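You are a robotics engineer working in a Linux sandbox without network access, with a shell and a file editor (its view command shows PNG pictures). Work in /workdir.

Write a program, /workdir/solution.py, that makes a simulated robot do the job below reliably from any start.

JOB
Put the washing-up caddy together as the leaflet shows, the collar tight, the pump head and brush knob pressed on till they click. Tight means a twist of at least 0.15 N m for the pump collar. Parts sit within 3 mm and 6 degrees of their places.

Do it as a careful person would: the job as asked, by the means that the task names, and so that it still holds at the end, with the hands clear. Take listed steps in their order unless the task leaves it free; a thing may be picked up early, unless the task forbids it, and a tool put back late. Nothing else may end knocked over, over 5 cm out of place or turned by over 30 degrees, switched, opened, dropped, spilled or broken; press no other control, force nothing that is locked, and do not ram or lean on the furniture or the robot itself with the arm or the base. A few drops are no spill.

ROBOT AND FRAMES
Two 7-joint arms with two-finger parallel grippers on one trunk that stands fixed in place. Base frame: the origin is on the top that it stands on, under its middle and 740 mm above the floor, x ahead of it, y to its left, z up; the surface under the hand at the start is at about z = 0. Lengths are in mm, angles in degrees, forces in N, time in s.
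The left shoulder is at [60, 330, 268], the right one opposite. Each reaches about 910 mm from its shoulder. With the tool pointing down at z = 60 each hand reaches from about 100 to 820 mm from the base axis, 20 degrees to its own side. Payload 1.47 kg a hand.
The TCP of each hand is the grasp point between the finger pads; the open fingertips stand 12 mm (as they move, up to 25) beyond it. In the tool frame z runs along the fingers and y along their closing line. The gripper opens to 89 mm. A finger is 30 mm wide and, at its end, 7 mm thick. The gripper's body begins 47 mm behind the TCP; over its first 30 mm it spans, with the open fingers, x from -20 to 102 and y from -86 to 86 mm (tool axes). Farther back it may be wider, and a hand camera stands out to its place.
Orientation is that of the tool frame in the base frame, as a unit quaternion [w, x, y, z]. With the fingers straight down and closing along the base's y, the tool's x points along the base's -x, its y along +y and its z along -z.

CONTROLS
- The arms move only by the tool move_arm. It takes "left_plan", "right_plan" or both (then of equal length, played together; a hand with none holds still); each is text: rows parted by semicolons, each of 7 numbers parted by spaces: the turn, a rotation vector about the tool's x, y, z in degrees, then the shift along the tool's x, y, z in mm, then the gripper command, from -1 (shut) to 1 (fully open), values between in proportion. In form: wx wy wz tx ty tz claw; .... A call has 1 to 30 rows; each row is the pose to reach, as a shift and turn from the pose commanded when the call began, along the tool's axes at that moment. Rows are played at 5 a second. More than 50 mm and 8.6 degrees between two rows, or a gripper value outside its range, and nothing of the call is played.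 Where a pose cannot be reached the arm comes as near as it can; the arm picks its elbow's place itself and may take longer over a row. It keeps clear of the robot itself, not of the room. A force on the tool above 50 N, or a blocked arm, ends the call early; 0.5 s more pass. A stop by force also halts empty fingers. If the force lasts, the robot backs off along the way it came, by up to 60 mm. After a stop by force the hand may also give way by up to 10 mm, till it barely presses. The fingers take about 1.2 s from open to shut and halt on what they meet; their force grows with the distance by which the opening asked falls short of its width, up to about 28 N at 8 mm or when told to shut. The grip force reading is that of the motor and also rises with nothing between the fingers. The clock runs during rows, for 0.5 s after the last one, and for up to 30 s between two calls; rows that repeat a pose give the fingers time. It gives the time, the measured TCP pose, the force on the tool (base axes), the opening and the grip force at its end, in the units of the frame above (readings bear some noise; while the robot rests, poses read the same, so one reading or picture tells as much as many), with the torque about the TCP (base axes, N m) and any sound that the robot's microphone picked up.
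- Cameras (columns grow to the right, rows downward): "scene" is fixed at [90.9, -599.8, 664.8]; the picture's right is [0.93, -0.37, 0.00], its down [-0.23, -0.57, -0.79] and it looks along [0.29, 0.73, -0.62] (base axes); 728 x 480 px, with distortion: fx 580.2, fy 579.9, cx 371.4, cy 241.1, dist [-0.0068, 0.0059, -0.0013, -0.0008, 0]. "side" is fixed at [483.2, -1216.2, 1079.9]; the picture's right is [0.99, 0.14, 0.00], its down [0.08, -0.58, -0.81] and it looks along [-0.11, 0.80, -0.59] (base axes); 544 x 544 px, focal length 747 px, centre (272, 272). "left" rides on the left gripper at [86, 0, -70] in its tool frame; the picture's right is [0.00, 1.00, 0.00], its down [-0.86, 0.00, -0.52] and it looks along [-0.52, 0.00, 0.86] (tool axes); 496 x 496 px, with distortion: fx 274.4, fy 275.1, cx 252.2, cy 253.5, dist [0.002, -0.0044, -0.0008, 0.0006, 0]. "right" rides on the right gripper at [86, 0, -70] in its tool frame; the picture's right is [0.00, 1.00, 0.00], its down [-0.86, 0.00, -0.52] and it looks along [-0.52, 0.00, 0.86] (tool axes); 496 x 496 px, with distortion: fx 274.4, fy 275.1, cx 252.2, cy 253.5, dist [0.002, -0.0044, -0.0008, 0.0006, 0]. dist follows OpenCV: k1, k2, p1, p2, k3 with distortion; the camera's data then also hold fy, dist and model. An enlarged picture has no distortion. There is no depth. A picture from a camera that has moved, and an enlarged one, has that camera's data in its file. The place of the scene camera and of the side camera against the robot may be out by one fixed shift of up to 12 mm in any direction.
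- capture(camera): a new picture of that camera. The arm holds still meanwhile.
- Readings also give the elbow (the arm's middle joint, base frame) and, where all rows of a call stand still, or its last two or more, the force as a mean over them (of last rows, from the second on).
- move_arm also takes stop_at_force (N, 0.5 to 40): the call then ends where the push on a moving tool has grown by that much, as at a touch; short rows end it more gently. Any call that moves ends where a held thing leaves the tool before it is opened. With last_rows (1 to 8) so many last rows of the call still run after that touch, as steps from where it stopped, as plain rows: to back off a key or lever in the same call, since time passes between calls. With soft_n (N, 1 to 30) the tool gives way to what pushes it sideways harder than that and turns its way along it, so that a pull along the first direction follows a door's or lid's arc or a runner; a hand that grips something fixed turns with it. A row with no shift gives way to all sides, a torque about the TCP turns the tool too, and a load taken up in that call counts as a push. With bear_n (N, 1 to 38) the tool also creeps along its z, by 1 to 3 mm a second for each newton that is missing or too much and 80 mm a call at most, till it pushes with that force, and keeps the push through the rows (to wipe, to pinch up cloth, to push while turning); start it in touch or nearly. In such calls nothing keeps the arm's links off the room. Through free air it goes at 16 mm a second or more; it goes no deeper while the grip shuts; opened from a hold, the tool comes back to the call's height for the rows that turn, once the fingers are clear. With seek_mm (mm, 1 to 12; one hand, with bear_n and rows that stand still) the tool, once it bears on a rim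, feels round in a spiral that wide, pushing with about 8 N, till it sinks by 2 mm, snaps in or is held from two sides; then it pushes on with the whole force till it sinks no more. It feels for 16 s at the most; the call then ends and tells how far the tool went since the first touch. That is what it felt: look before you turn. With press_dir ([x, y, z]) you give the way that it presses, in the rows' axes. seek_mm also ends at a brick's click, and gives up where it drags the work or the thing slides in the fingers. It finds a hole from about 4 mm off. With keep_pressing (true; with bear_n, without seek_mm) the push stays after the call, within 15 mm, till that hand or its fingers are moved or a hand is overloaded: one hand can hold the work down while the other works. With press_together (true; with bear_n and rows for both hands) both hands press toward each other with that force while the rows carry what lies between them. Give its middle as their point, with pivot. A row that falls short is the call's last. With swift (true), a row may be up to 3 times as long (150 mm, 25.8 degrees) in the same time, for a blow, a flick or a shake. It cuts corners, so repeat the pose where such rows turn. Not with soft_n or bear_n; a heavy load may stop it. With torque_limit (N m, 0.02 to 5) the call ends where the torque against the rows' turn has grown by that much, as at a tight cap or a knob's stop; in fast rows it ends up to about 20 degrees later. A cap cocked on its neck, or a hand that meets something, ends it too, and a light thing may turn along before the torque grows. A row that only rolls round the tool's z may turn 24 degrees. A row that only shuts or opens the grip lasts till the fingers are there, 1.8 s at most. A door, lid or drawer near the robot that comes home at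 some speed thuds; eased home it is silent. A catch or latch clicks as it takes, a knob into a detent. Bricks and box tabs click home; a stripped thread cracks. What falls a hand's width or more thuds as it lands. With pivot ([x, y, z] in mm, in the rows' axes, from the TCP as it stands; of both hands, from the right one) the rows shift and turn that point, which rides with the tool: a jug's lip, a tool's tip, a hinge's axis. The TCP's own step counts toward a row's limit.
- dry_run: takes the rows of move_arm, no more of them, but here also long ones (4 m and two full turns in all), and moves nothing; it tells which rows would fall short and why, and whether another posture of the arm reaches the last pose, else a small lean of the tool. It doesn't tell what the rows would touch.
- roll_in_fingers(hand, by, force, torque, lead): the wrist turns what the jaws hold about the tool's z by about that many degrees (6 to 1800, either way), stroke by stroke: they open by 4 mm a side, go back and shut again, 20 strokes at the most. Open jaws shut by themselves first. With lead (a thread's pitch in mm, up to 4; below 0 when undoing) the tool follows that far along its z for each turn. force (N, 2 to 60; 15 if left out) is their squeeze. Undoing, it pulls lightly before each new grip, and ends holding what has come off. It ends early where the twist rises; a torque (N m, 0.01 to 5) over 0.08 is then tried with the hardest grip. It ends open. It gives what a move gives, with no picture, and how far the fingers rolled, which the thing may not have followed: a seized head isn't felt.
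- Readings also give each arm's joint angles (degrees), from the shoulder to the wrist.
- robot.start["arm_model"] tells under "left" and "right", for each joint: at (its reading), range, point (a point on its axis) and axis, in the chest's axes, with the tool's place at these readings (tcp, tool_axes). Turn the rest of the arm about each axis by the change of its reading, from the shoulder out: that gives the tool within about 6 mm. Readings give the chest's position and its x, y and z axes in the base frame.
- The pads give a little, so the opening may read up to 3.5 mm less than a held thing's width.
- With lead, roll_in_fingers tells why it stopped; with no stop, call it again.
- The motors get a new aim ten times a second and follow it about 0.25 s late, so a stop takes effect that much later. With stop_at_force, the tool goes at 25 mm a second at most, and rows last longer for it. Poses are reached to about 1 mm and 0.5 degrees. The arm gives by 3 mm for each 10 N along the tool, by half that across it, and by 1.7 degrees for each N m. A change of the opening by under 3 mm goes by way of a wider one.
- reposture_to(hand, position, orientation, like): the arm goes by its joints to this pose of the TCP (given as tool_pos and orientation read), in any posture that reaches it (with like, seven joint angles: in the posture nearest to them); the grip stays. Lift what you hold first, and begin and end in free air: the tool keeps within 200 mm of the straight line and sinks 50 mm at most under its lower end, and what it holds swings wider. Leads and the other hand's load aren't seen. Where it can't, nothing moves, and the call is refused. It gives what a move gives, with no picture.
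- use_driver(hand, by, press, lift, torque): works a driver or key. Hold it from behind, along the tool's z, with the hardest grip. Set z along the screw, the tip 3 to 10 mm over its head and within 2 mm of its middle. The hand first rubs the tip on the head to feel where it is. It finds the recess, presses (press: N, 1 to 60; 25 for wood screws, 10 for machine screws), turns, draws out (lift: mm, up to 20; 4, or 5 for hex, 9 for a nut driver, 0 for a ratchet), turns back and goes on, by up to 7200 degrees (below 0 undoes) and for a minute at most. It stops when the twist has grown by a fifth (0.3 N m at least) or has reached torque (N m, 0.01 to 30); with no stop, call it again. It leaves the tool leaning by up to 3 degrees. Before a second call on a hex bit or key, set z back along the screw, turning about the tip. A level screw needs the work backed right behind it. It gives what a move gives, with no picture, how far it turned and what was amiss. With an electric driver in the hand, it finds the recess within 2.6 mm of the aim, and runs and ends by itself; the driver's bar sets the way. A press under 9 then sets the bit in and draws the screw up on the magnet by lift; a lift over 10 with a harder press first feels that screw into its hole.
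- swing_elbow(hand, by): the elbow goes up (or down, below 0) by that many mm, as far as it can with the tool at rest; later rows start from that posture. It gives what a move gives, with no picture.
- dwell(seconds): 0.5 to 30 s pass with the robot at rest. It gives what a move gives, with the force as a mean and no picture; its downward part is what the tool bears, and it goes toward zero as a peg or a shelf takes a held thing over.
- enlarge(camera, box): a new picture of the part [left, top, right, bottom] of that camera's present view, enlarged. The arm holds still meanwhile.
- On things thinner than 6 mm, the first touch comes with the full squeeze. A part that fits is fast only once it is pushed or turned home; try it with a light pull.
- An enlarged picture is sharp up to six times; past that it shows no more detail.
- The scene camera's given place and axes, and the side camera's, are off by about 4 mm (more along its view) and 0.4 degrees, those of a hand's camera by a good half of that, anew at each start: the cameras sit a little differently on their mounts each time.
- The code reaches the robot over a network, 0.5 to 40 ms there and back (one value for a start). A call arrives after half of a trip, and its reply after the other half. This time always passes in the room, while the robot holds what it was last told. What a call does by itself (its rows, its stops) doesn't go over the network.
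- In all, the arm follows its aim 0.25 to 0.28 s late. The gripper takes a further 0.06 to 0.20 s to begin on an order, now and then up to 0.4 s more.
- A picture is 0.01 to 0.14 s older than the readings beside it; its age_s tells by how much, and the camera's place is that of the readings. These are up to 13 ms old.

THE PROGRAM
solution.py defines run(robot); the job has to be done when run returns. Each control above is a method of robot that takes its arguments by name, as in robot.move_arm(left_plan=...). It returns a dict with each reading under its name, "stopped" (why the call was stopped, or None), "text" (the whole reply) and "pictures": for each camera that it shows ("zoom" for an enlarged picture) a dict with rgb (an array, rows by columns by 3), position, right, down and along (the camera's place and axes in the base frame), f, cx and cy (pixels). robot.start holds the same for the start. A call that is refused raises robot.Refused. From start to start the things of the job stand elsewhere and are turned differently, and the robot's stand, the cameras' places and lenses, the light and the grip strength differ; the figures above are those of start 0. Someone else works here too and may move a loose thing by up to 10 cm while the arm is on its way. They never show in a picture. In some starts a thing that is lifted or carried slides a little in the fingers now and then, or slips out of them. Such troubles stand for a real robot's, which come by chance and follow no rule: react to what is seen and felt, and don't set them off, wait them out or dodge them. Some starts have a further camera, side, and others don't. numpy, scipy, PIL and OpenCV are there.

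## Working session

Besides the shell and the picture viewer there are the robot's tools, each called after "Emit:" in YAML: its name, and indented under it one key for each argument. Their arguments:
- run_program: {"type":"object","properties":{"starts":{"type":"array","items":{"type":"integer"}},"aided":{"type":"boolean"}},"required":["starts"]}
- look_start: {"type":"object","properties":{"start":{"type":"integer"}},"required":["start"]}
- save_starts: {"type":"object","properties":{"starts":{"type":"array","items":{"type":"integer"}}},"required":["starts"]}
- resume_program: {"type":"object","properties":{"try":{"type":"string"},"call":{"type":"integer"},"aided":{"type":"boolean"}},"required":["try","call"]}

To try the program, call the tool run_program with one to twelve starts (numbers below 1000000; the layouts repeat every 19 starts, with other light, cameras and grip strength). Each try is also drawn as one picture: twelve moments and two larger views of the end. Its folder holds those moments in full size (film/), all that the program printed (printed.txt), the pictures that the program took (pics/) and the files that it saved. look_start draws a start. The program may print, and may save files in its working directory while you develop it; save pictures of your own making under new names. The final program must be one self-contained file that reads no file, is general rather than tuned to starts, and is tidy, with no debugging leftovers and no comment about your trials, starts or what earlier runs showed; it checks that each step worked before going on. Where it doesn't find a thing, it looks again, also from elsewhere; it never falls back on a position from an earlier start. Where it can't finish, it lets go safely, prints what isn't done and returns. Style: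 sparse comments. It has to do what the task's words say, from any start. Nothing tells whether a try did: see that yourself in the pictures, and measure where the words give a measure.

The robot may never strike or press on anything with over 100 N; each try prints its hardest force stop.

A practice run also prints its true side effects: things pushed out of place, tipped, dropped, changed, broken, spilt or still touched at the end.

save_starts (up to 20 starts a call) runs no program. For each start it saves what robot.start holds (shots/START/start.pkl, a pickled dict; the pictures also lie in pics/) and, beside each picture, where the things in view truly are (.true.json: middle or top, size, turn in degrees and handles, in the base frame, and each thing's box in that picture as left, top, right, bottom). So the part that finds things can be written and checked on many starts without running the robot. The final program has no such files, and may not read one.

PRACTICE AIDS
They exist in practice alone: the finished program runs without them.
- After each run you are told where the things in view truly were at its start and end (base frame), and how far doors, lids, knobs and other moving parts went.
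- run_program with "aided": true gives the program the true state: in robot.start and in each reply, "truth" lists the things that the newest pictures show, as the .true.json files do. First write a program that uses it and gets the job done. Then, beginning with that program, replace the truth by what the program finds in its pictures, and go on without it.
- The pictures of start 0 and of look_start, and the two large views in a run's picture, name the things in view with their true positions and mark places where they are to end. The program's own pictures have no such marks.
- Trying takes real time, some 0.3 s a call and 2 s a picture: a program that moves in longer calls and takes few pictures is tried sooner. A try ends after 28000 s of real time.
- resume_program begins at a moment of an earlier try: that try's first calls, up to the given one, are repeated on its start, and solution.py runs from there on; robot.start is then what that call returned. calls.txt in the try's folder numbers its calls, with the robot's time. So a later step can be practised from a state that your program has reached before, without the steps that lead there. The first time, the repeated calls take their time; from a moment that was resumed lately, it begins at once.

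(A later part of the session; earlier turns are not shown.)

View /workdir/v/n.png

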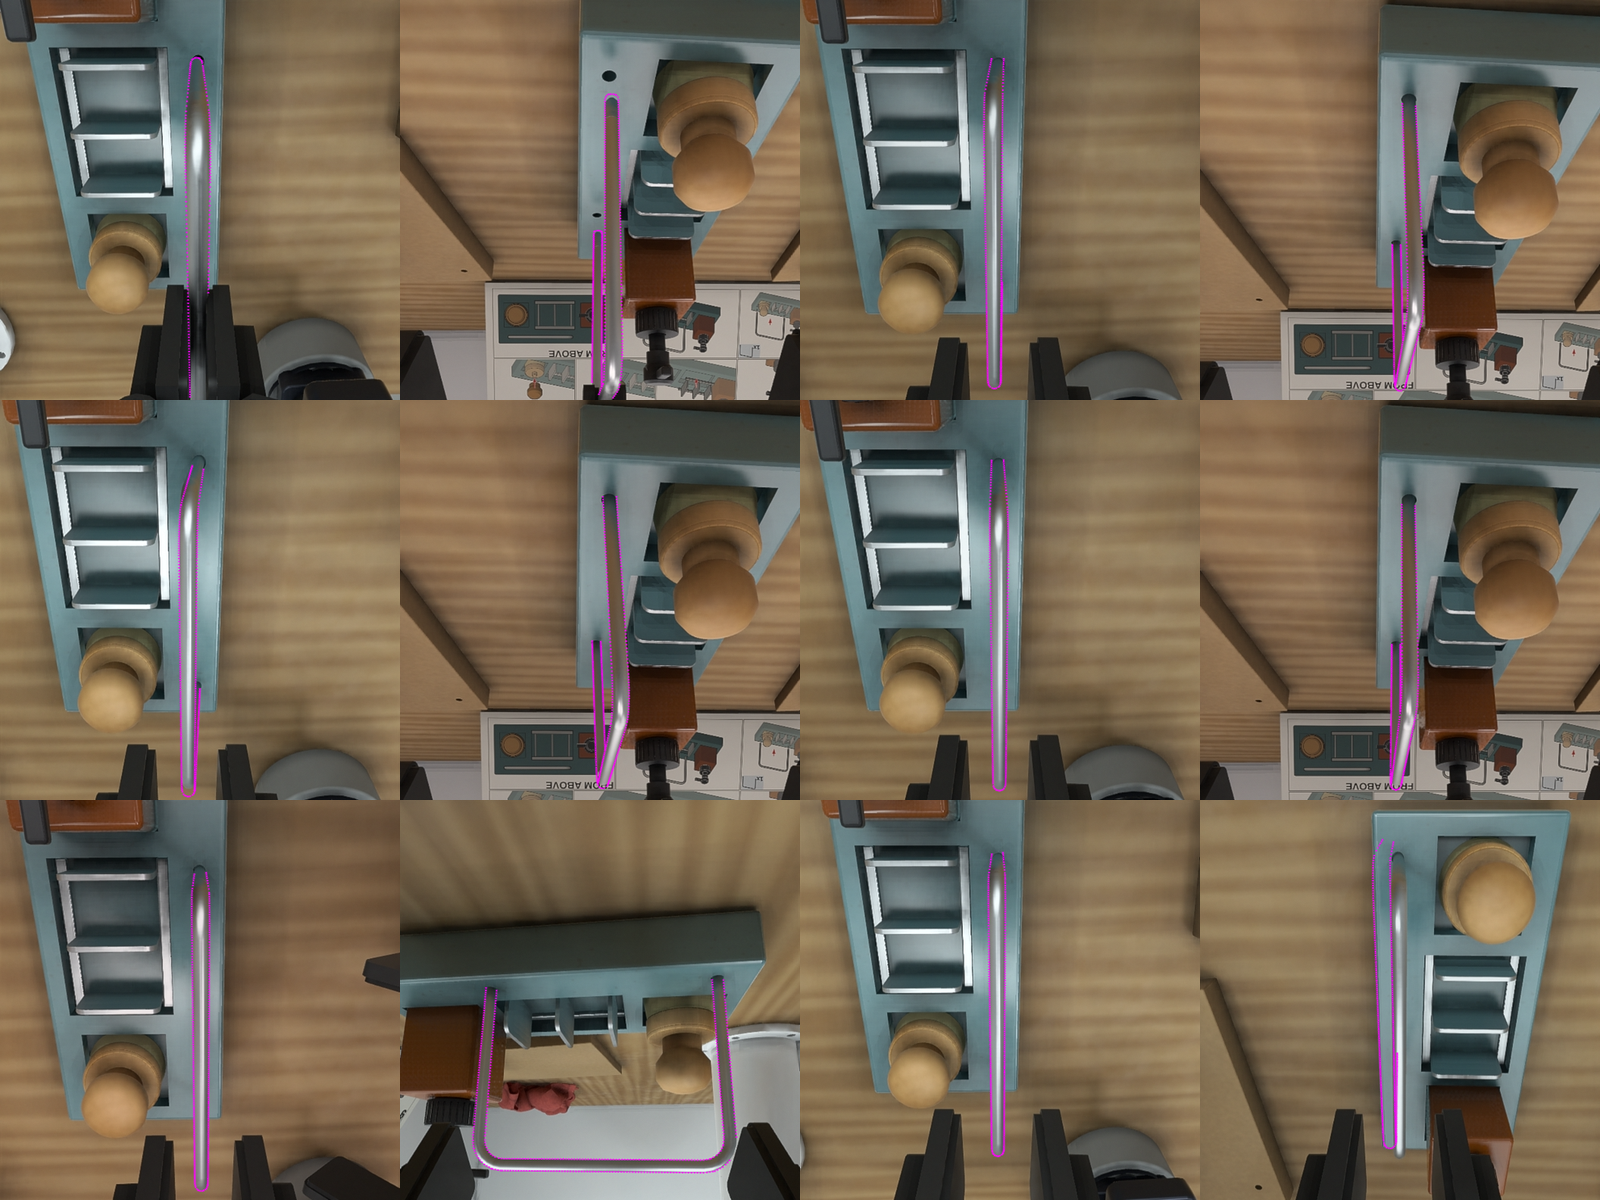

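```bash
cd /workdir && wc -l src/*.py && cat src/80_job.py
```

```text
  124 src/10_geom.py
   85 src/20_kin.py
  126 src/25_solid.py
   99 src/30_mesh.py
  139 src/40_things.py
  255 src/50_vision.py
  160 src/55_scene.py
  280 src/60_arm.py
  212 src/65_plan.py
  187 src/70_rig.py
  335 src/80_job.py
 2002 total


# ---------------------------------------------------------------- the job

TIGHT = 0.25
PECKS = np.vstack([np.zeros((2, 3)), rot(Z, np.arange(6) * 137) @ X * np.linspace(0.7, 1.5, 6)[:, None]])


class Job(Rig):
    def planner(self, part):
        return Planner(self, part, self.scene.seat(part) @ part.twins)

    def come_near(self, reach, tool):
        """Brings a hand to the start of its straight way to that pose; the other arm makes room if need be."""
        arm = reach.arm
        if not arm.part:
            arm.grip(reach.opening)
        work = arm.body(reach.posture) + arm.body(arm.chain.follow(reach.posture, tool))
        if work.clearance(arm.other.body()) < 25 or not arm.travel(reach.posture, reach.before):
            arm.other.park()
            if not arm.travel(reach.posture, reach.before):
                raise Trouble(f'the {arm.hand} arm finds no way to its work')

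    def close_on(self, reach, T):
        """Brings the open fingers round the part, which is at T, and shuts them."""
        arm, tool = reach.arm, T @ reach.grasp.tool
        arm.go(backed(tool, 32), 12)
        arm.feel_to(tool, 4)
        arm.grip(0)
        if abs(arm.width - reach.grasp.width) > min(4, reach.grasp.width / 2):
            arm.grip(reach.opening)
            raise Trouble('the fingers did not close on the part')

    def take(self, part, reach):
        """Takes hold of a part that lies still, after a last look at it."""
        arm, planned = reach.arm, part.pose
        self.come_near(reach, planned @ reach.grasp.tool)
        view = arm.picture(part.middle, 2 * part.mesh.radius + 30)
        score, T = track(part, planned, [view], self.scene.others(part), lattice(steps(5, 1.25), steps(5, 1.25), [0]), 1.25,
                         about(part.middle, rot(Z, steps(6, 3))), RESTING)
        note('take', part, score, T, views=[view])
        part.sure = False
        if score < SEEN:
            raise Trouble(f'the {part.name} is not where it was')
        part.pose = part.nearest_twin(T, planned)
        off, turned = gap(part.pose @ reach.grasp.tool, planned @ reach.grasp.tool)
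        if off > 3 or turned > 5:
            part.sure = True
            raise Trouble(f'the {part.name} lies differently')
        self.close_on(reach, part.pose)

    def pick(self, part):
        planner = self.planner(part)
        reach = planner.direct() or planner.indirect()
        if not reach:
            part.sure = False
            raise Trouble(f'there is no way to grasp the {part.name}')
        note('pick', part, reach.grasp.cost, reach.before, reach=reach)
        self.take(part, reach)
        arm = reach.arm
        arm.hold(part, reach.grasp)
        arm.go(way_out(arm.load(), shifted(arm.aim, 40 * Z), planner.things + planner.cloths), 6)

    def measure_grasp(self, arm, views):
        """Finds how the part sits in the fingers now."""
        part, tool, others = arm.part, arm.tool, self.scene.others()
        expected, pads = tool @ arm.grasp, apply(tool, (tip_reach(arm.width) - 8) * Z)
        stiffness = FREE.copy()
        stiffness[3:, 3:] += 400 * part.flat * (np.eye(3) - np.outer(tool[:3, 1], tool[:3, 1]))
        spins = steps(20 * (part.period == 360), 5)
        for slide, step, swings, rolls in ((3, 1.0, steps(6, 3), [0]), (16, 2.0, steps(42, 6), steps(20 * (not part.flat), 10))):
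            turns = about(pads, (rot(tool[:3, 1], swings)[:, None] @ rot(tool[:3, 2], rolls)).reshape(-1, 3, 3))
            if step < 2:
                turns = (turns[:, None] @ expected @ turn(Z, spins) @ inv(expected)).reshape(-1, 4, 4)
            offsets = lattice(steps(slide, step), steps(2, step), steps(slide, step)) @ tool[:3, :3].T
            score, T = track(part, expected, views, others, offsets, step, turns, stiffness)
            if score > PLAIN:
                break
        note('in hand', part, score, T, views=views, was=expected)
        if score > SEEN:
            arm.grasp = inv(tool) @ part.nearest_twin(T, expected)
        return score > SEEN

    def hand_over(self, giver):
        part, taker = giver.part, giver.other
        taker.park()
        posture, reach = self.planner(part).meeting(giver, giver.held)
        if not reach or not giver.travel(posture):
            return False
        note('hand over', part, reach.grasp.cost, reach.before, reach=reach)
        planned = giver.grasp
        self.come_near(reach, giver.tool @ planned @ reach.grasp.tool)
        middle = apply(giver.tool @ planned, part.mesh.middle)
        if not self.measure_grasp(giver, [arm.picture(middle, 2 * part.mesh.radius + 40) for arm in self.arms]):
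            return False
        off, turned = gap(planned @ reach.grasp.tool, giver.grasp @ reach.grasp.tool)
        if off > 3 or turned > 4:
            raise Trouble(f'the {part.name} has shifted in the fingers')
        self.close_on(reach, giver.tool @ giver.grasp)
        giver.let_go(min(giver.held_width + 14, 89))
        taker.hold(part, reach.grasp)
        giver.go(backed(giver.aim, 60), 8)
        return True

    def put_down(self, arm):
        """Lays what the hand holds on a free spot of the table."""
        part, load = arm.part, arm.load()
        spots = lattice(np.arange(180, 500, 30), steps(480, 30), [0])
        spots = spots[drum(part.mesh.radius + 30, 1, 100).at(pose(spots)).clearance(self.scene.solids() + self.scene.cloths) > 0]
        spots = spots[np.argsort(length(spots - [300, 200 * arm.side, 0]))[:6]]
        down = rot(Z, np.arange(0, 360, 45)) @ DOWN
        depth = max(tip_reach(arm.width), apply(arm.grasp, part.mesh.vertices)[:, 2].max())
        goals = pose(spots[:, None] + (depth + 5) * Z, down).reshape(-1, 4, 4) @ arm.grasp
        reach = Planner(self, part, goals).placing(arm, arm.held)
        if not reach:
            raise Trouble(f'there is no room to put the {part.name} down')
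        self.come_near(reach, reach.grasp.tool)
        arm.press(shifted(reach.grasp.tool, -12 * Z), 5, 4)
        arm.let_go(min(arm.held_width + 20, 89))
        arm.go(backed(arm.aim, STANDOFF), 10)

    def watch(self, arm, part, lift):
        """Pictures from both hands of a part that is that far over its seat, and of what is under it."""
        middle = apply(self.scene.seat(part), (part.entry + lift) / 2 * Z)
        size = max(2 * part.mesh.radius + 40, part.entry + lift + 50, 110 * (part.parent is self.scene.base))
        return [each.picture(middle + 0.3 * part.mesh.middle[2] * Z, size) for each in (arm, arm.other)]

    def aim(self, arm):
        """Measures the part in the hand and what it goes into; gives the tool's pose with the part in its seat."""
        part, scene = arm.part, self.scene
        parent, views = part.parent, self.watch(arm, part, part.entry + HOVER)
        part.pose, part.sure = arm.tool @ arm.grasp, True
        score, T = track(parent, parent.pose, views, scene.others(parent), lattice(steps(4, 1), steps(4, 1), [0]), 1.0,
                         stiffness=RESTING + np.diag([0, 0, 0, 0, 0, 60]))
        part.sure = False
        note('parent', parent, score, T, views=views, was=parent.pose)
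        if score < SEEN:
            scene.base.sure = False
            raise Trouble(f'the {parent.name} is not where it was')
        scene.put(parent, parent.nearest_twin(T, parent.pose))
        if self.measure_grasp(arm, views):
            return part.nearest_twin(scene.seat(part), arm.tool @ arm.grasp) @ inv(arm.grasp)
        return None

    @staticmethod
    def insert(arm, tool):
        """Lowers the held part into its seat and pushes it home. Tells whether it went in."""
        part = arm.part

        def short():
            return arm.tool[2, 3] - tool[2, 3]

        arm.feel_to(shifted(tool, (part.entry + 5) * Z), 4)
        for count, spot in enumerate(shifted(tool, PECKS)):
            if count:
                arm.move(shifted(spot, (short() + 1) * Z), 2)
            arm.press(shifted(spot, -4 * Z), 2, 4)
            note('lowered', part, short(), arm.tool, was=tool)
            if short() < part.snug - 2:
                break
        else:
            return False
        for _ in range(3):
            if not part.push or short() < 0.8 and not part.clicks:
                break
            arm.press(shifted(arm.aim, -(short() + 0.6 * part.push) * Z), 2, part.push)
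            note('pushed', part, short(), arm.tool, was=tool)
            if short() < 1.5:
                break
        return short() < 2

    def oversee(self, arm, tool):
        """Brings the free hand's camera to where it sees the held part over its seat."""
        part, helper, seat = arm.part, arm.other, self.scene.seat(arm.part)
        points = np.vstack([outer_points(part, shifted(seat, lift * Z)) for lift in (part.entry, part.entry + HOVER)])
        points = points[points[:, 2] < seat[2, 3] + part.entry + HOVER + 25]
        work = (tool, backed(tool, STANDOFF), shifted(arm.tool, 60 * Z))
        spare = joined(arm.body(arm.chain.follow(arm.joints, T)) for T in work).grown(8)
        helper.grip(89)
        if not self.look(helper, points, [part.parent], [apply(arm.tool, CAMERA[:3, 3])], elevation=33, spare=spare):
            helper.park()

    def place(self, arm, reach):
        part, tool = arm.part, reach.grasp.tool
        self.come_near(reach, tool)
        for attempt in range(3):
            arm.feel_to(shifted(tool, (part.entry + HOVER) * Z), 6)
            if attempt == 0:
                self.oversee(arm, tool)
            planned, tool = tool, self.aim(arm)
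            if tool is None:
                self.withdraw(arm)
                return self.put_down(arm)
            if np.greater(gap(tool, planned), (4, 4)).any():
                return self.withdraw(arm)
            if self.insert(arm, tool):
                arm.let_go(reach.opening)
                arm.go(backed(arm.aim, STANDOFF), 8)
                return self.verify(part, self.watch(arm, part, 0))
        raise Trouble(f'the {part.name} does not go in')

    def verify(self, part, views=None):
        """Notes how a part lies in its seat."""
        part.fitted = part.sure = False
        size = 2 * part.mesh.radius + 40
        views = views or self.inspect(outer_points(part, part.pose), size, [part], elevation=40, distance=max(200, size))
        score, T = self.scene.on_seat(part, views)
        note('verify', part, score, T, views=views, was=self.scene.seat(part))
        if score < SEEN:
            raise Trouble(f'the {part.name} is not in its seat')
        self.scene.put(part, T)

    def take_from_above(self, part):
        """Grips a seated part about its axis, to turn it."""
        upright = next(grasp for grasp in grasps(part) if grasp.tool[2, 2] < -0.999 and length(grasp.tool[:2, 3]) < 0.1
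                       and grasp.tool[2, 3] - tip_reach(grasp.width) > 2.5)
        part.pose = pose(part.pose[:3, 3], rot(Z, heading(part.pose[:3, 0])))
        reach = min(self.planner(part).picks(upright, self.arms), key=lambda reach: reach.cost, default=None)
        if not reach:
            raise Trouble(f'neither hand reaches the {part.name}')
        reach.arm.other.park()
        self.take(part, reach)
        return reach.arm

    def leave(self, arm, part):
        arm.grip(part.holds[0][0] + 20)
        arm.go(backed(arm.aim, STANDOFF), 10)
        self.verify(part)

    def tighten(self, collar):
        arm = self.take_from_above(collar)
        start = arm.tool[2, 3]
        for _ in range(3):
            reply = arm.call(None, 'roll_in_fingers', hand=arm.hand, by=720, force=15, torque=TIGHT, lead=3)
            note('rolled', collar, start - arm.tool[2, 3], arm.tool, text=reply['stopped'])
            if reply['stopped']:
                break
        collar.pose = shifted(collar.pose, (arm.tool[2, 3] - start) * Z)
        collar.tight = 'torque' in str(reply['stopped'])
        self.leave(arm, collar)

    def straighten(self, part):
        arm = self.take_from_above(part)
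        askew = wrap(heading(self.scene.seat(part)[:3, 0]) - heading(part.pose[:3, 0]))
        change = about(part.pose[:3, 3], rot(Z, np.clip(askew, -60, 60)))
        arm.move(change @ arm.aim, 6, torque_limit=0.3)
        note('turned', part, askew, arm.tool, text=str(self.reading['stopped']) + str(arm.read('torque')))
        part.pose = change @ part.pose
        self.leave(arm, part)

    def withdraw(self, arm):
        obstacles = self.obstacles(arm)
        if arm.load().at(arm.tool).clearance(obstacles) < MARGIN:
            ways = (Z,) if arm.part else (-arm.tool[:3, 2], Z)
            arm.move(way_out(arm.load(), arm.tool, obstacles, ways), 8)

    def is_seated(self, part, drop=0.0, any_turn=False):
        seat, T = shifted(self.scene.seat(part), -drop * Z), part.pose
        off, turned = gap(part.nearest_twin(T, seat), seat)
        turned = angle(T[:3, 2], Z) if any_turn else turned
        return off < 2.6 and turned < 4.5 and (not part.clicks or T[2, 3] - seat[2, 3] < 1.5)

    def advance(self, part):
        """Does the next thing that brings a part toward its seat."""
        scene = self.scene
        arm = next((arm for arm in self.arms if arm.part is part), None)
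        if not scene.base.sure:
            self.locate(scene.base)
        elif arm:
            reach = arm.firm and self.planner(part).placing(arm, arm.held)
            if reach:
                self.place(arm, reach)
            elif not self.hand_over(arm):
                self.withdraw(arm.other)
                self.put_down(arm)
        elif not part.sure:
            self.locate(part)
        elif self.is_seated(part, part.thread) and (part.tight or not part.thread):
            scene.fit(part)
        elif part.thread and any(self.is_seated(part, drop) for drop in np.linspace(0, part.thread, 4)):
            self.tighten(part)
        elif part.clicks and self.is_seated(part, any_turn=True):
            self.straighten(part)
        else:
            self.pick(part)

    def persist(self, action, done, tries):
        self.setbacks = 0
        for _ in range(tries):
            if done():
                return True
            try:
                action()
            except (Trouble, self.robot.Refused) as trouble:
                print(f'Trying again: {trouble}')
                self.setbacks += 1
                self.recover()
        return done()

    def recover(self):
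        for arm in sorted(2 * self.arms, key=lambda arm: arm.part is not None):
            try:
                self.withdraw(arm)
            except (Trouble, self.robot.Refused) as trouble:
                print(f'While drawing back: {trouble}')

    def fit(self, part):
        return self.persist(lambda: self.advance(part), lambda: part.fitted, 24)

    def assemble(self):
        """Fits the parts in their order, and sees at the end that those pressed on have stayed on."""
        parts = self.scene.parts
        if self.persist(self.take_stock, lambda: parts[-1].sure, 3) and all(map(self.fit, parts)):
            for part in parts:
                if part.clicks:
                    self.persist(lambda: self.verify(part), lambda: False, 1)
                    self.fit(part)

    def finish(self):
        self.recover()
        for arm in self.arms:
            self.persist(lambda: self.put_down(arm), lambda: not arm.part, 2)
        for arm in self.arms:
            self.persist(arm.park, lambda: arm.parked, 2)


def run(robot):
    job = Job(robot)
    try:
        job.assemble()
    except (Lost, Trouble, robot.Refused) as reason:
        print(f'Stopping: {reason}')
    job.finish()
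    missing = [part.name for part in job.scene.parts if not part.fitted]
    print(f'Not done: {", ".join(missing)}' if missing else 'The caddy is put together.')
```

```bash
cd /workdir && cat src/70_rig.py src/60_arm.py
```

```text
# ---------------------------------------------------------------- looking for things

SEEN, PLAIN = 0.36, 0.48
SURVEYS = ([(320, 500, -60), (290, 260, -10), (360, 20, 20)],
           [(430, 440, 0), (250, 430, -120), (300, 150, -90), (250, 60, -170), (440, 150, -30)])


class Lost(Exception):
    """A thing that the job needs is nowhere to be seen."""


def square(centre, half):
    return np.array([centre[:2] - half, centre[:2] + half])


def outer_points(thing, T):
    vertices = thing.mesh.vertices
    return apply(T, vertices[np.linspace(0, len(vertices) - 1, 40).astype(int)])


class Rig:
    """The robot, and what it knows of the table."""

    def __init__(self, robot):
        self.robot, self.reading, self.scene = robot, robot.start, Scene()
        self.random, self.setbacks, self.calibrated = np.random.default_rng(0), 0, False
        self.arms = [Arm(self, hand) for hand in HANDS]

    def whim(self):
        """A chance cost, so that what has failed is not simply done the same way again."""
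        return self.random.uniform(0, 8 * min(self.setbacks, 4))

    def call(self, control, **arguments):
        reply = getattr(self.robot, control)(**arguments)
        if 'left_tool_pos' in reply:
            self.reading = reply
        return reply

    def check_holds(self):
        for arm in self.arms:
            if arm.part and arm.width < arm.held_width / 2:
                part, arm.part = arm.part, None
                part.pose = arm.tool @ arm.grasp
                raise Trouble(f'the {part.name} slipped out of the fingers')

    def obstacles(self, arm, parked=False, but=()):
        but = [*but, *(each.part for each in self.arms)]
        return (TOP + STAND + self.scene.solids(*but) + self.scene.cloths + self.scene.ceiling(*but)
                + arm.other.column + arm.other.body(arm.other.home if parked else None).grown(10))

    def free_arms(self, point):
        return sorted((arm for arm in self.arms if not arm.part), key=lambda arm: -arm.side * point[1])

    def look(self, arm, points, targets, apart=(), elevation=55, distance=200, spare=Solids()):
        """Brings a camera to where it sees the points, from another side than the given places do."""
        centre, obstacles = (points.min(0) + points.max(0)) / 2, self.obstacles(arm) + spare
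        blinds = arm.other.blinds() + arm.column + STAND + self.scene.solids(*targets) + self.scene.cloths
        tools, costs, now = [], [], arm.tool[:3, 3]
        for azimuth, high in itertools.product(range(0, 360, 20), (25, 35, 45, 57, 70, 82)):
            out = rot(Z, azimuth) @ rot(Y, -high) @ X
            cost = (250 * blinds.hides(centre + distance * out, points).mean() + abs(high - elevation)
                    + sum(2.5 * max(65 - angle(out, eye - centre), 0) for eye in apart))
            for further, roll in itertools.product((0, 60, 130), (0, 50, -50)):
                R = rot(out, roll) @ rot(Z, azimuth + 180) @ DOWN @ rot(Y, high - 70)
                T = pose(centre + (distance + further) * out - R @ CAMERA[:3, 3], R)
                crossing = max(arm.side * (arm.other.tool[1, 3] - T[1, 3]), 0)
                tools.append(T)
                costs.append(cost + 0.2 * further + 0.08 * abs(roll) + 0.06 * length(T[:3, 3] - now) + crossing + arm.bother(T))
        free = arm.load().at(np.array(tools)).clearance(obstacles, MARGIN + 1) > MARGIN

        def postures():
            options = []
            for k in filter(free.__getitem__, np.argsort(costs)):
                if len(options) >= 12 or len(options) >= 2 and costs[k] + 20 > options[0][0]:
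                    yield options.pop(0)[1]
                q, strain = arm.posture(tools[k], obstacles)
                if q is not None:
                    options = sorted(options + [(costs[k] + 0.35 * strain, q)], key=lambda option: option[0])
            yield from (q for _, q in options)

        return any(arm.travel(q) for q in itertools.islice(postures(), 6))

    def inspect(self, points, size, targets, count=2, arms=None, **where):
        """Pictures of the points from different sides."""
        centre, views = (points.min(0) + points.max(0)) / 2, []
        for arm in arms or self.free_arms(centre):
            arm.other.park()
            while len(views) < count and self.look(arm, points, targets, [view.eye for view in views], **where):
                views.append(arm.picture(centre, size))
            if len(views) == count:
                break
        return views

    def survey(self, places):
        views = []
        for arm in self.free_arms(Y):
            arm.other.park()
            for x, y, yaw in places:
                q, _ = arm.posture(pose([x, y * arm.side, 385], rot(Z, yaw * arm.side) @ DOWN), self.obstacles(arm))
                if q is not None and arm.travel(q):
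                    views += arm.panorama()
            if arm.table_colour is None:
                colours = [view.colours()[::8, ::8].reshape(-1, 3) for view in views if view.arm is arm]
                arm.table_colour = np.median(np.vstack(colours), 0)
        return views

    def confirm(self, thing, T):
        """Takes a close look at a place, and notes how the thing lies if it is there."""
        scene, size = self.scene, 2 * thing.mesh.radius + 50
        views = self.inspect(outer_points(thing, T), size, [thing], distance=max(200, size))
        area = square(apply(T, thing.mark), 16)
        fits = scene.candidates(thing, views, area)
        if isinstance(thing, Part):
            loose = [refine(thing, T, views, scene.others(thing)) for _, T in fits[:2]]
            loose = [(agreement(thing, T, views, scene.others(thing)), T) for T in loose]
            fits += [(score - 0.04, T) for score, T in loose + scene.scan(thing, views, area, any_way=True)]
        score, T = max(fits, key=lambda fit: fit[0], default=(0, None))
        note('confirm', thing, score, T, views=views)
        if score > SEEN:
            scene.put(thing, T)
        return thing.sure

    def search(self, thing, views, area, trust=np.inf):
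        """Looks for a thing in these pictures, and goes to see the likeliest places unless one scores over trust."""
        tried = []
        for any_way in (False, True)[:1 + isinstance(thing, Part)]:
            fits = self.scene.candidates(thing, views, area, any_way)
            for score, T in fits:
                middle = apply(T, thing.mesh.middle)
                if score < 0.25 or len(tried) >= 2 + 2 * any_way:
                    break
                if all(length(middle - other) > 20 for other in tried):
                    tried.append(middle)
                    note('search', thing, score, T)
                    if score > trust and not any_way:
                        self.scene.put(thing, T)
                    if thing.sure or self.confirm(thing, T):
                        return True
        return False

    def locate(self, thing):
        """Finds a thing anew: near where it last was, else on the whole table."""
        thing.sure = False
        if thing.pose is not None:
            centre = thing.middle * [1, 1, 0] + 20 * Z
            around = centre + lattice(steps(90, 45), steps(90, 45), [20])
            views = self.inspect(around, 330 + thing.mesh.radius, [], elevation=75, distance=300)
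            if self.search(thing, views, square(centre, 150)):
                return
        if not any(self.search(thing, self.survey(places), TABLE) for places in SURVEYS[::-1]):
            raise Lost(f'the {thing.name} is not to be found')

    def calibrate(self, survey):
        base = self.scene.base
        for _ in range(3):
            views = [view for view in survey if view.frames(outer_points(base, base.pose)).mean() > 0.7]
            for arm in self.arms:
                views += self.inspect(outer_points(base, base.pose), 260, [base], 3, [arm], distance=230)
            miss = calibrate(self.arms, base, views, self.scene.others(base))
            note('calibrated', base, miss, base.pose, views=views)
            if miss < 0.5:
                self.calibrated = True
                return
            survey = []
            self.locate(base)
        raise Lost('the pictures of the base do not agree')

    def take_stock(self):
        """Finds everything on the table."""
        scene = self.scene
        for arm in self.arms:
            arm.move(shifted(arm.tool, max(370 - arm.tool[2, 3], 0) * Z), 30)
            arm.grip(89)
        views = self.survey(SURVEYS[0])
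        for thing in (scene.leaflet, scene.base, *scene.packings, *scene.parts):
            areas = [TABLE]
            if thing is scene.leaflet:
                areas = [TABLE * [0, 0.6] + [[420, 0], [720, 0]]]
            elif thing in scene.parts[4:]:
                areas.insert(0, square(scene.packings[1].middle, 130))
            if not thing.sure and not any(self.search(thing, views, area, PLAIN) for area in areas):
                self.locate(thing)
            if thing is scene.base and not self.calibrated:
                self.calibrate(views)
        scene.find_cloths(views)


# ---------------------------------------------------------------- arms

MARGIN = 14.0
JOINT_EFFORT = np.array([1, 1, 1, 1, 0.7, 0.7, 0.4])
JOINT_REACH = np.radians([650, 650, 450, 550, 300, 300, 140])
Grasp = collections.namedtuple('Grasp', 'tool width cost firm')


class Trouble(Exception):
    """A step that did not work; the part is looked for and taken up anew."""


class Arm:
    def __init__(self, rig, hand):
        self.rig, self.hand = rig, hand
        start = rig.reading
        self.chain = Chain(start['arm_model'][hand], pose(start['chest position'], np.transpose(start['chest axes'])))
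        self.links = link_solids(self.chain)
        self.column = (drum(64, 0, 14) + drum(50, 0, 300)).at(pose(self.chain.shoulder * [1, 1, 0]))
        self.side = np.sign(self.chain.shoulder[1])
        self.aim, self.asked = self.tool, self.width
        self.part = self.grasp = self.held_width = self.firm = self.table_colour = None
        self.lens = start['pictures'][hand]
        self.pixels = len(self.lens['rgb'])
        self.mount, self.offset, self.refused = np.eye(4), np.eye(4), np.zeros((0, 7))
        postures = self.chain.postures(pose([320, 500 * self.side, 380], rot(Z, -60 * self.side) @ DOWN))
        self.home = postures[np.argmin(self.strain(postures))]

    def read(self, name):
        return np.array(self.rig.reading[f'{self.hand}_{name}'], float)

    @property
    def tool(self):
        return pose(self.read('tool_pos'), Rotation.from_quat(np.roll(self.read('orientation'), -1)).as_matrix())

    @property
    def joints(self):
        return self.read('joint angles')

    @property
    def width(self):
        return float(self.read('width'))

    @property
    def other(self):
        return next(arm for arm in self.rig.arms if arm is not self)

    def load(self):
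        """The hand with what it holds, in the tool frame."""
        return hand_solids(self.width) + (self.part.solids.at(self.grasp) if self.part else Solids())

    def body(self, q=None, load=None):
        links = self.chain.links(self.joints if q is None else q)
        hand = (self.load() if load is None else load).at(links[6] @ self.chain.tool)
        return hand + joined(solids.at(links[i]) for i, solids in self.links.items())

    def blinds(self):
        return self.body(load=Solids()) + hand_solids(self.width).at(self.tool) + self.column

    def clearance(self, q, obstacles, load=None):
        """How far the arm keeps from the obstacles; from itself, any gap counts as ample."""
        load = self.load() if load is None else load
        links = self.chain.links(q)
        tool = links[6] @ self.chain.tool
        own = [load.at(inv(links[i]) @ tool).clearance(self.links[i], 1) for i in (1, 3, 4)]
        wrist = self.links[4].at(links[4]) + self.links[5].at(links[5])
        own.append(wrist.at(inv(links[1])).clearance(self.links[1], 1))
        free = np.minimum(self.body(q, load).clearance(obstacles), (load.at(tool) + wrist).clearance(self.column))
        return np.where(np.min(own, 0) > 0, free, -1)

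    def allowed(self, q):
        """Which postures are unlike those that the robot would not take."""
        return (np.abs(q[:, None] - self.refused).max(2) > 4).all(1)

    def strain(self, q):
        """How awkward postures are: near a joint's end, twisted, or with the elbow low."""
        elbow = apply(self.chain.links(q)[2], [self.chain.elbow])[..., 0, :]
        twist = np.abs(q[..., [0, 2, 4]])
        return (3 * np.maximum(25 - self.chain.margin(q), 0) + 0.2 * (565 - elbow[..., 2])
                + twist @ [0, 0.25, 0.1] + np.maximum(twist - [90, 55, 75], 0) @ [0.3, 0.5, 1.0])

    def effort(self, q):
        return length((q - self.joints) * JOINT_EFFORT)

    def bother(self, T):
        """A quick guess at how awkward a tool pose is."""
        outward = unit((T[:3, 3] - self.chain.shoulder) * [1, 1, 0])
        return (0.3 * max(angle(T[:3, 0], outward) - 105, 0) + 0.02 * angle(T[:3, 0], self.tool[:3, 0])
                + 0.1 * angle(T[:3, 2], outward - 2 * Z) + self.rig.whim())

    def posture(self, T, obstacles, load=None, margin=MARGIN, then=()):
        """The easiest free posture for T, from which the tool can go straight on to other poses; and its cost."""
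        if load is not None and load.at(T).clearance(obstacles) < margin:
            return None, np.inf
        postures = self.chain.postures(T)
        postures = postures[(self.chain.margin(postures) > 6) & self.allowed(postures)]
        if not len(postures):
            return None, np.inf
        cost = self.strain(postures) + 0.25 * self.effort(postures) + 2 * self.rig.whim()
        order = np.argsort(cost)
        for some in (order[:4], order[4::4]):
            if len(some):
                good = self.clearance(postures[some], obstacles, load) >= margin
                for further in then:
                    if good.any():
                        q = self.chain.follow(postures[some], further)
                        good &= (self.chain.margin(q) > 5) & (np.abs(q - postures[some]).max(1) < 50)
                        good &= self.clearance(q, obstacles, Solids()) >= MARGIN
                if good.any():
                    return postures[some[good][0]], cost[some[good][0]]
        return None, np.inf

    def route(self, goal, obstacles):
        """Postures to go through, in straight lines of the joints, on a short free way to the goal."""
        ends = np.array([self.joints, goal])
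        room = np.minimum(self.clearance(ends, obstacles) - 1.5, MARGIN)
        tools = self.chain.forward(ends)
        lifts = [[up * Z - back * T[:3, 2] for T in tools]
                 for up, back in ((25, 0), (50, 0), (85, 0), (130, 0), (200, 0), (300, 0), (0, 50), (60, 110))]
        if room.min() < MARGIN:
            lifts += [2 * [rot(Z, a) @ [35, 0, 25]] for a in range(0, 360, 45)]
        lifted = self.chain.follow(np.tile(ends, (len(lifts), 1)), shifted(tools, np.array(lifts)).reshape(-1, 4, 4))
        known = np.vstack([lifted, self.home])
        random = self.rig.random
        blends = random.uniform(size=(60, 7))
        extra = random.choice(known, 60) * blends + random.choice(known, 60) * (1 - blends)
        extra = np.vstack([known, extra + random.normal(0, 12, extra.shape)])
        extra = extra[(self.chain.margin(extra) > 4) & (self.clearance(extra, obstacles) >= MARGIN)]
        nodes = np.vstack([ends, extra])
        cost = length((nodes[:, None] - nodes) * JOINT_EFFORT) + 6
        checked = set()
        for _ in range(250):
            distance, before = dijkstra(cost, indices=1, return_predecessors=True)
            if distance[0] > 1e5:
                break
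            way = [0]
            while way[-1] != 1:
                way.append(before[way[-1]])
            for i, j in set(zip(way, way[1:])) - checked:
                travel = np.abs(nodes[j] - nodes[i]) @ JOINT_REACH
                share = np.linspace(0, 1, int(travel / 18) + 2)
                needed = np.minimum(room[0] + 0.1 * travel * share if i == 0 else MARGIN,
                                    room[1] + 0.1 * travel * (1 - share) if j == 1 else MARGIN)
                q = nodes[i] + share[:, None] * (nodes[j] - nodes[i])
                if (self.clearance(q, obstacles) < np.minimum(needed, MARGIN)).any() or not self.allowed(q[1:]).all():
                    cost[i, j] = cost[j, i] = 1e6
                    break
                checked.add((i, j))
            else:
                return nodes[way]
        return None

    def reposture(self, q, T):
        """Goes straight by the joints to q, which reaches T; what the robot refuses is tried in halves."""
        try:
            reply = self.call(T, 'reposture_to', hand=self.hand, position=T[:3, 3].tolist(), like=q.tolist(),
                              orientation=np.roll(Rotation.from_matrix(T[:3, :3]).as_quat(), 1).tolist())
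        except self.rig.robot.Refused as refusal:
            note('refused', self.hand, q.round(), refusal)
            if self.effort(q) > 15:
                half = (self.joints + q) / 2
                return self.reposture(half, self.chain.forward(half)) and self.reposture(q, T)
            self.refused = np.vstack([self.refused, q])
            return False
        if reply['stopped']:
            raise Trouble(f'the {self.hand} arm was stopped on its way: {reply["stopped"]}')
        return np.abs(self.joints - q).max() < 20

    def travel(self, goal, T=None):
        """Goes to a posture, ending exactly at T if that is given. Tells whether it got there."""
        for _ in range(3):
            way = self.route(goal, self.rig.obstacles(self))
            if way is None:
                break
            stops = [a + share * (b - a) for a, b in zip(way, way[1:])
                     for share in np.linspace(0, 1, int(np.max(np.abs(b - a) * JOINT_EFFORT) / 45) + 2)[1:]]
            for q in stops:
                if not self.reposture(q, T if q is stops[-1] and T is not None else self.chain.forward(q)):
                    break
            if self.stands_like(goal):
                return True
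        return False

    def stands_like(self, q):
        now, then = self.chain.links(self.joints), self.chain.links(q)
        return gap(now[3], then[3])[1] < 20 and np.less(gap(self.tool, then[6] @ self.chain.tool), (12, 4)).all()

    @property
    def parked(self):
        return self.effort(self.home) < 12

    def park(self):
        if not (self.parked or self.part or self.travel(self.home)):
            if not (self.other.travel(self.other.home) and self.travel(self.home)):
                raise Trouble(f'the {self.hand} arm finds no way back')

    def call(self, goal, control, **arguments):
        """Calls a control and keeps track of the commanded pose, round which the tool lands with some scatter."""
        reply = self.rig.call(control, **arguments)
        tool = self.tool
        if "row's line" in str(reply['stopped']):
            run = (goal - self.aim)[:3, 3]
            self.aim = between(self.aim, goal, np.clip((tool - self.aim)[:3, 3] @ run / (run @ run + 1e-9), 0, 1))
        elif reply['stopped'] or goal is None:
            self.aim = tool
        elif length(self.read('force')) > 3.5:
            self.aim = goal
        else:
            self.aim = tool if np.greater(gap(tool, goal), (5, 1.5)).any() else between(goal, tool, 0.08)
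        self.rig.check_holds()
        return reply

    def play(self, rows, **options):
        claw = np.clip(self.asked / 44.5 - 1, -1, 1)
        plan = '; '.join(' '.join(f'{x:.3f}' for x in (*row, claw)) for row in rows)
        goal = self.aim @ pose(rows[-1][3:], from_rotvec(rows[-1][:3]))
        return self.call(goal, 'move_arm', **{f'{self.hand}_plan': plan}, **options)

    def move(self, T, step=15.0, **options):
        """Goes straight to T in rows of that length."""
        change = inv(self.aim) @ T
        whole = np.concatenate([rotvec(change[:3, :3]), change[:3, 3]])
        count = int(max(length(whole[3:]) / step, length(whole[:3]) / min(step / 2, 8))) + 1
        return self.play(np.linspace(0, whole, min(count, 30) + 1)[1:], **options)

    def go(self, T, step=15.0, **options):
        reply = self.move(T, step, **options)
        if gap(self.tool, T)[0] > 4 and not reply['stopped']:
            reply = self.move(T, 4, stop_at_force=6)
        if gap(self.tool, T)[0] > 6:
            raise Trouble(f'the {self.hand} hand stopped short: {reply["stopped"]}')

    def feel_to(self, T, step):
        """Goes to T where there is little room; nothing should be met on the way."""
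        self.move(T, step, stop_at_force=5)
        if gap(self.aim, T)[0] > 2:
            raise Trouble(f'the {self.hand} hand met something on its way')

    def press(self, T, step, force):
        """Goes down to T or till the force is reached, and leaves no load on the tool."""
        if not self.move(T, step, stop_at_force=force)['stopped'] and self.tool[2, 3] - T[2, 3] > 1.5:
            self.move(shifted(T, (self.tool[2, 3] - T[2, 3] - 0.5) * Z), 3)

    def grip(self, opening):
        self.asked = opening
        if abs(self.width - opening) > 1.2:
            self.play([np.zeros(6)])

    def hold(self, part, grasp):
        self.part, self.grasp, self.held_width, self.firm = part, inv(grasp.tool), self.width, grasp.firm

    @property
    def held(self):
        return Grasp(inv(self.grasp), self.held_width, 0, self.firm)

    def let_go(self, opening):
        """Open the fingers; gives the part that they held."""
        part, self.part = self.part, None
        part.pose = self.tool @ self.grasp
        self.grip(opening)
        return part

    def enlarge(self, low, high):
        reply = self.rig.call('enlarge', camera=self.hand, box=[int(round(x)) for x in (*low, *high)])
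        return View(reply['pictures']['zoom'], self, self.blinds() + self.other.blinds() + STAND)

    def picture(self, centre, size):
        """A picture of a region of that size."""
        seen = apply(inv(self.tool @ CAMERA), centre)
        scale = self.lens['f'] / max(seen[2], 1)
        half = np.clip(size / 2 * scale, self.pixels / 12, self.pixels / 2)
        middle = np.clip(seen[:2] * scale + [self.lens['cx'], self.lens['cy']], half, self.pixels - half)
        return self.enlarge(middle - half, middle + half)

    def panorama(self):
        """Two pictures that cover the view down to the fingers."""
        return [self.enlarge(self.pixels * np.array([left, 0]), self.pixels * np.array([left + 0.6, 0.6]))
                for left in (0, 0.4)]
```

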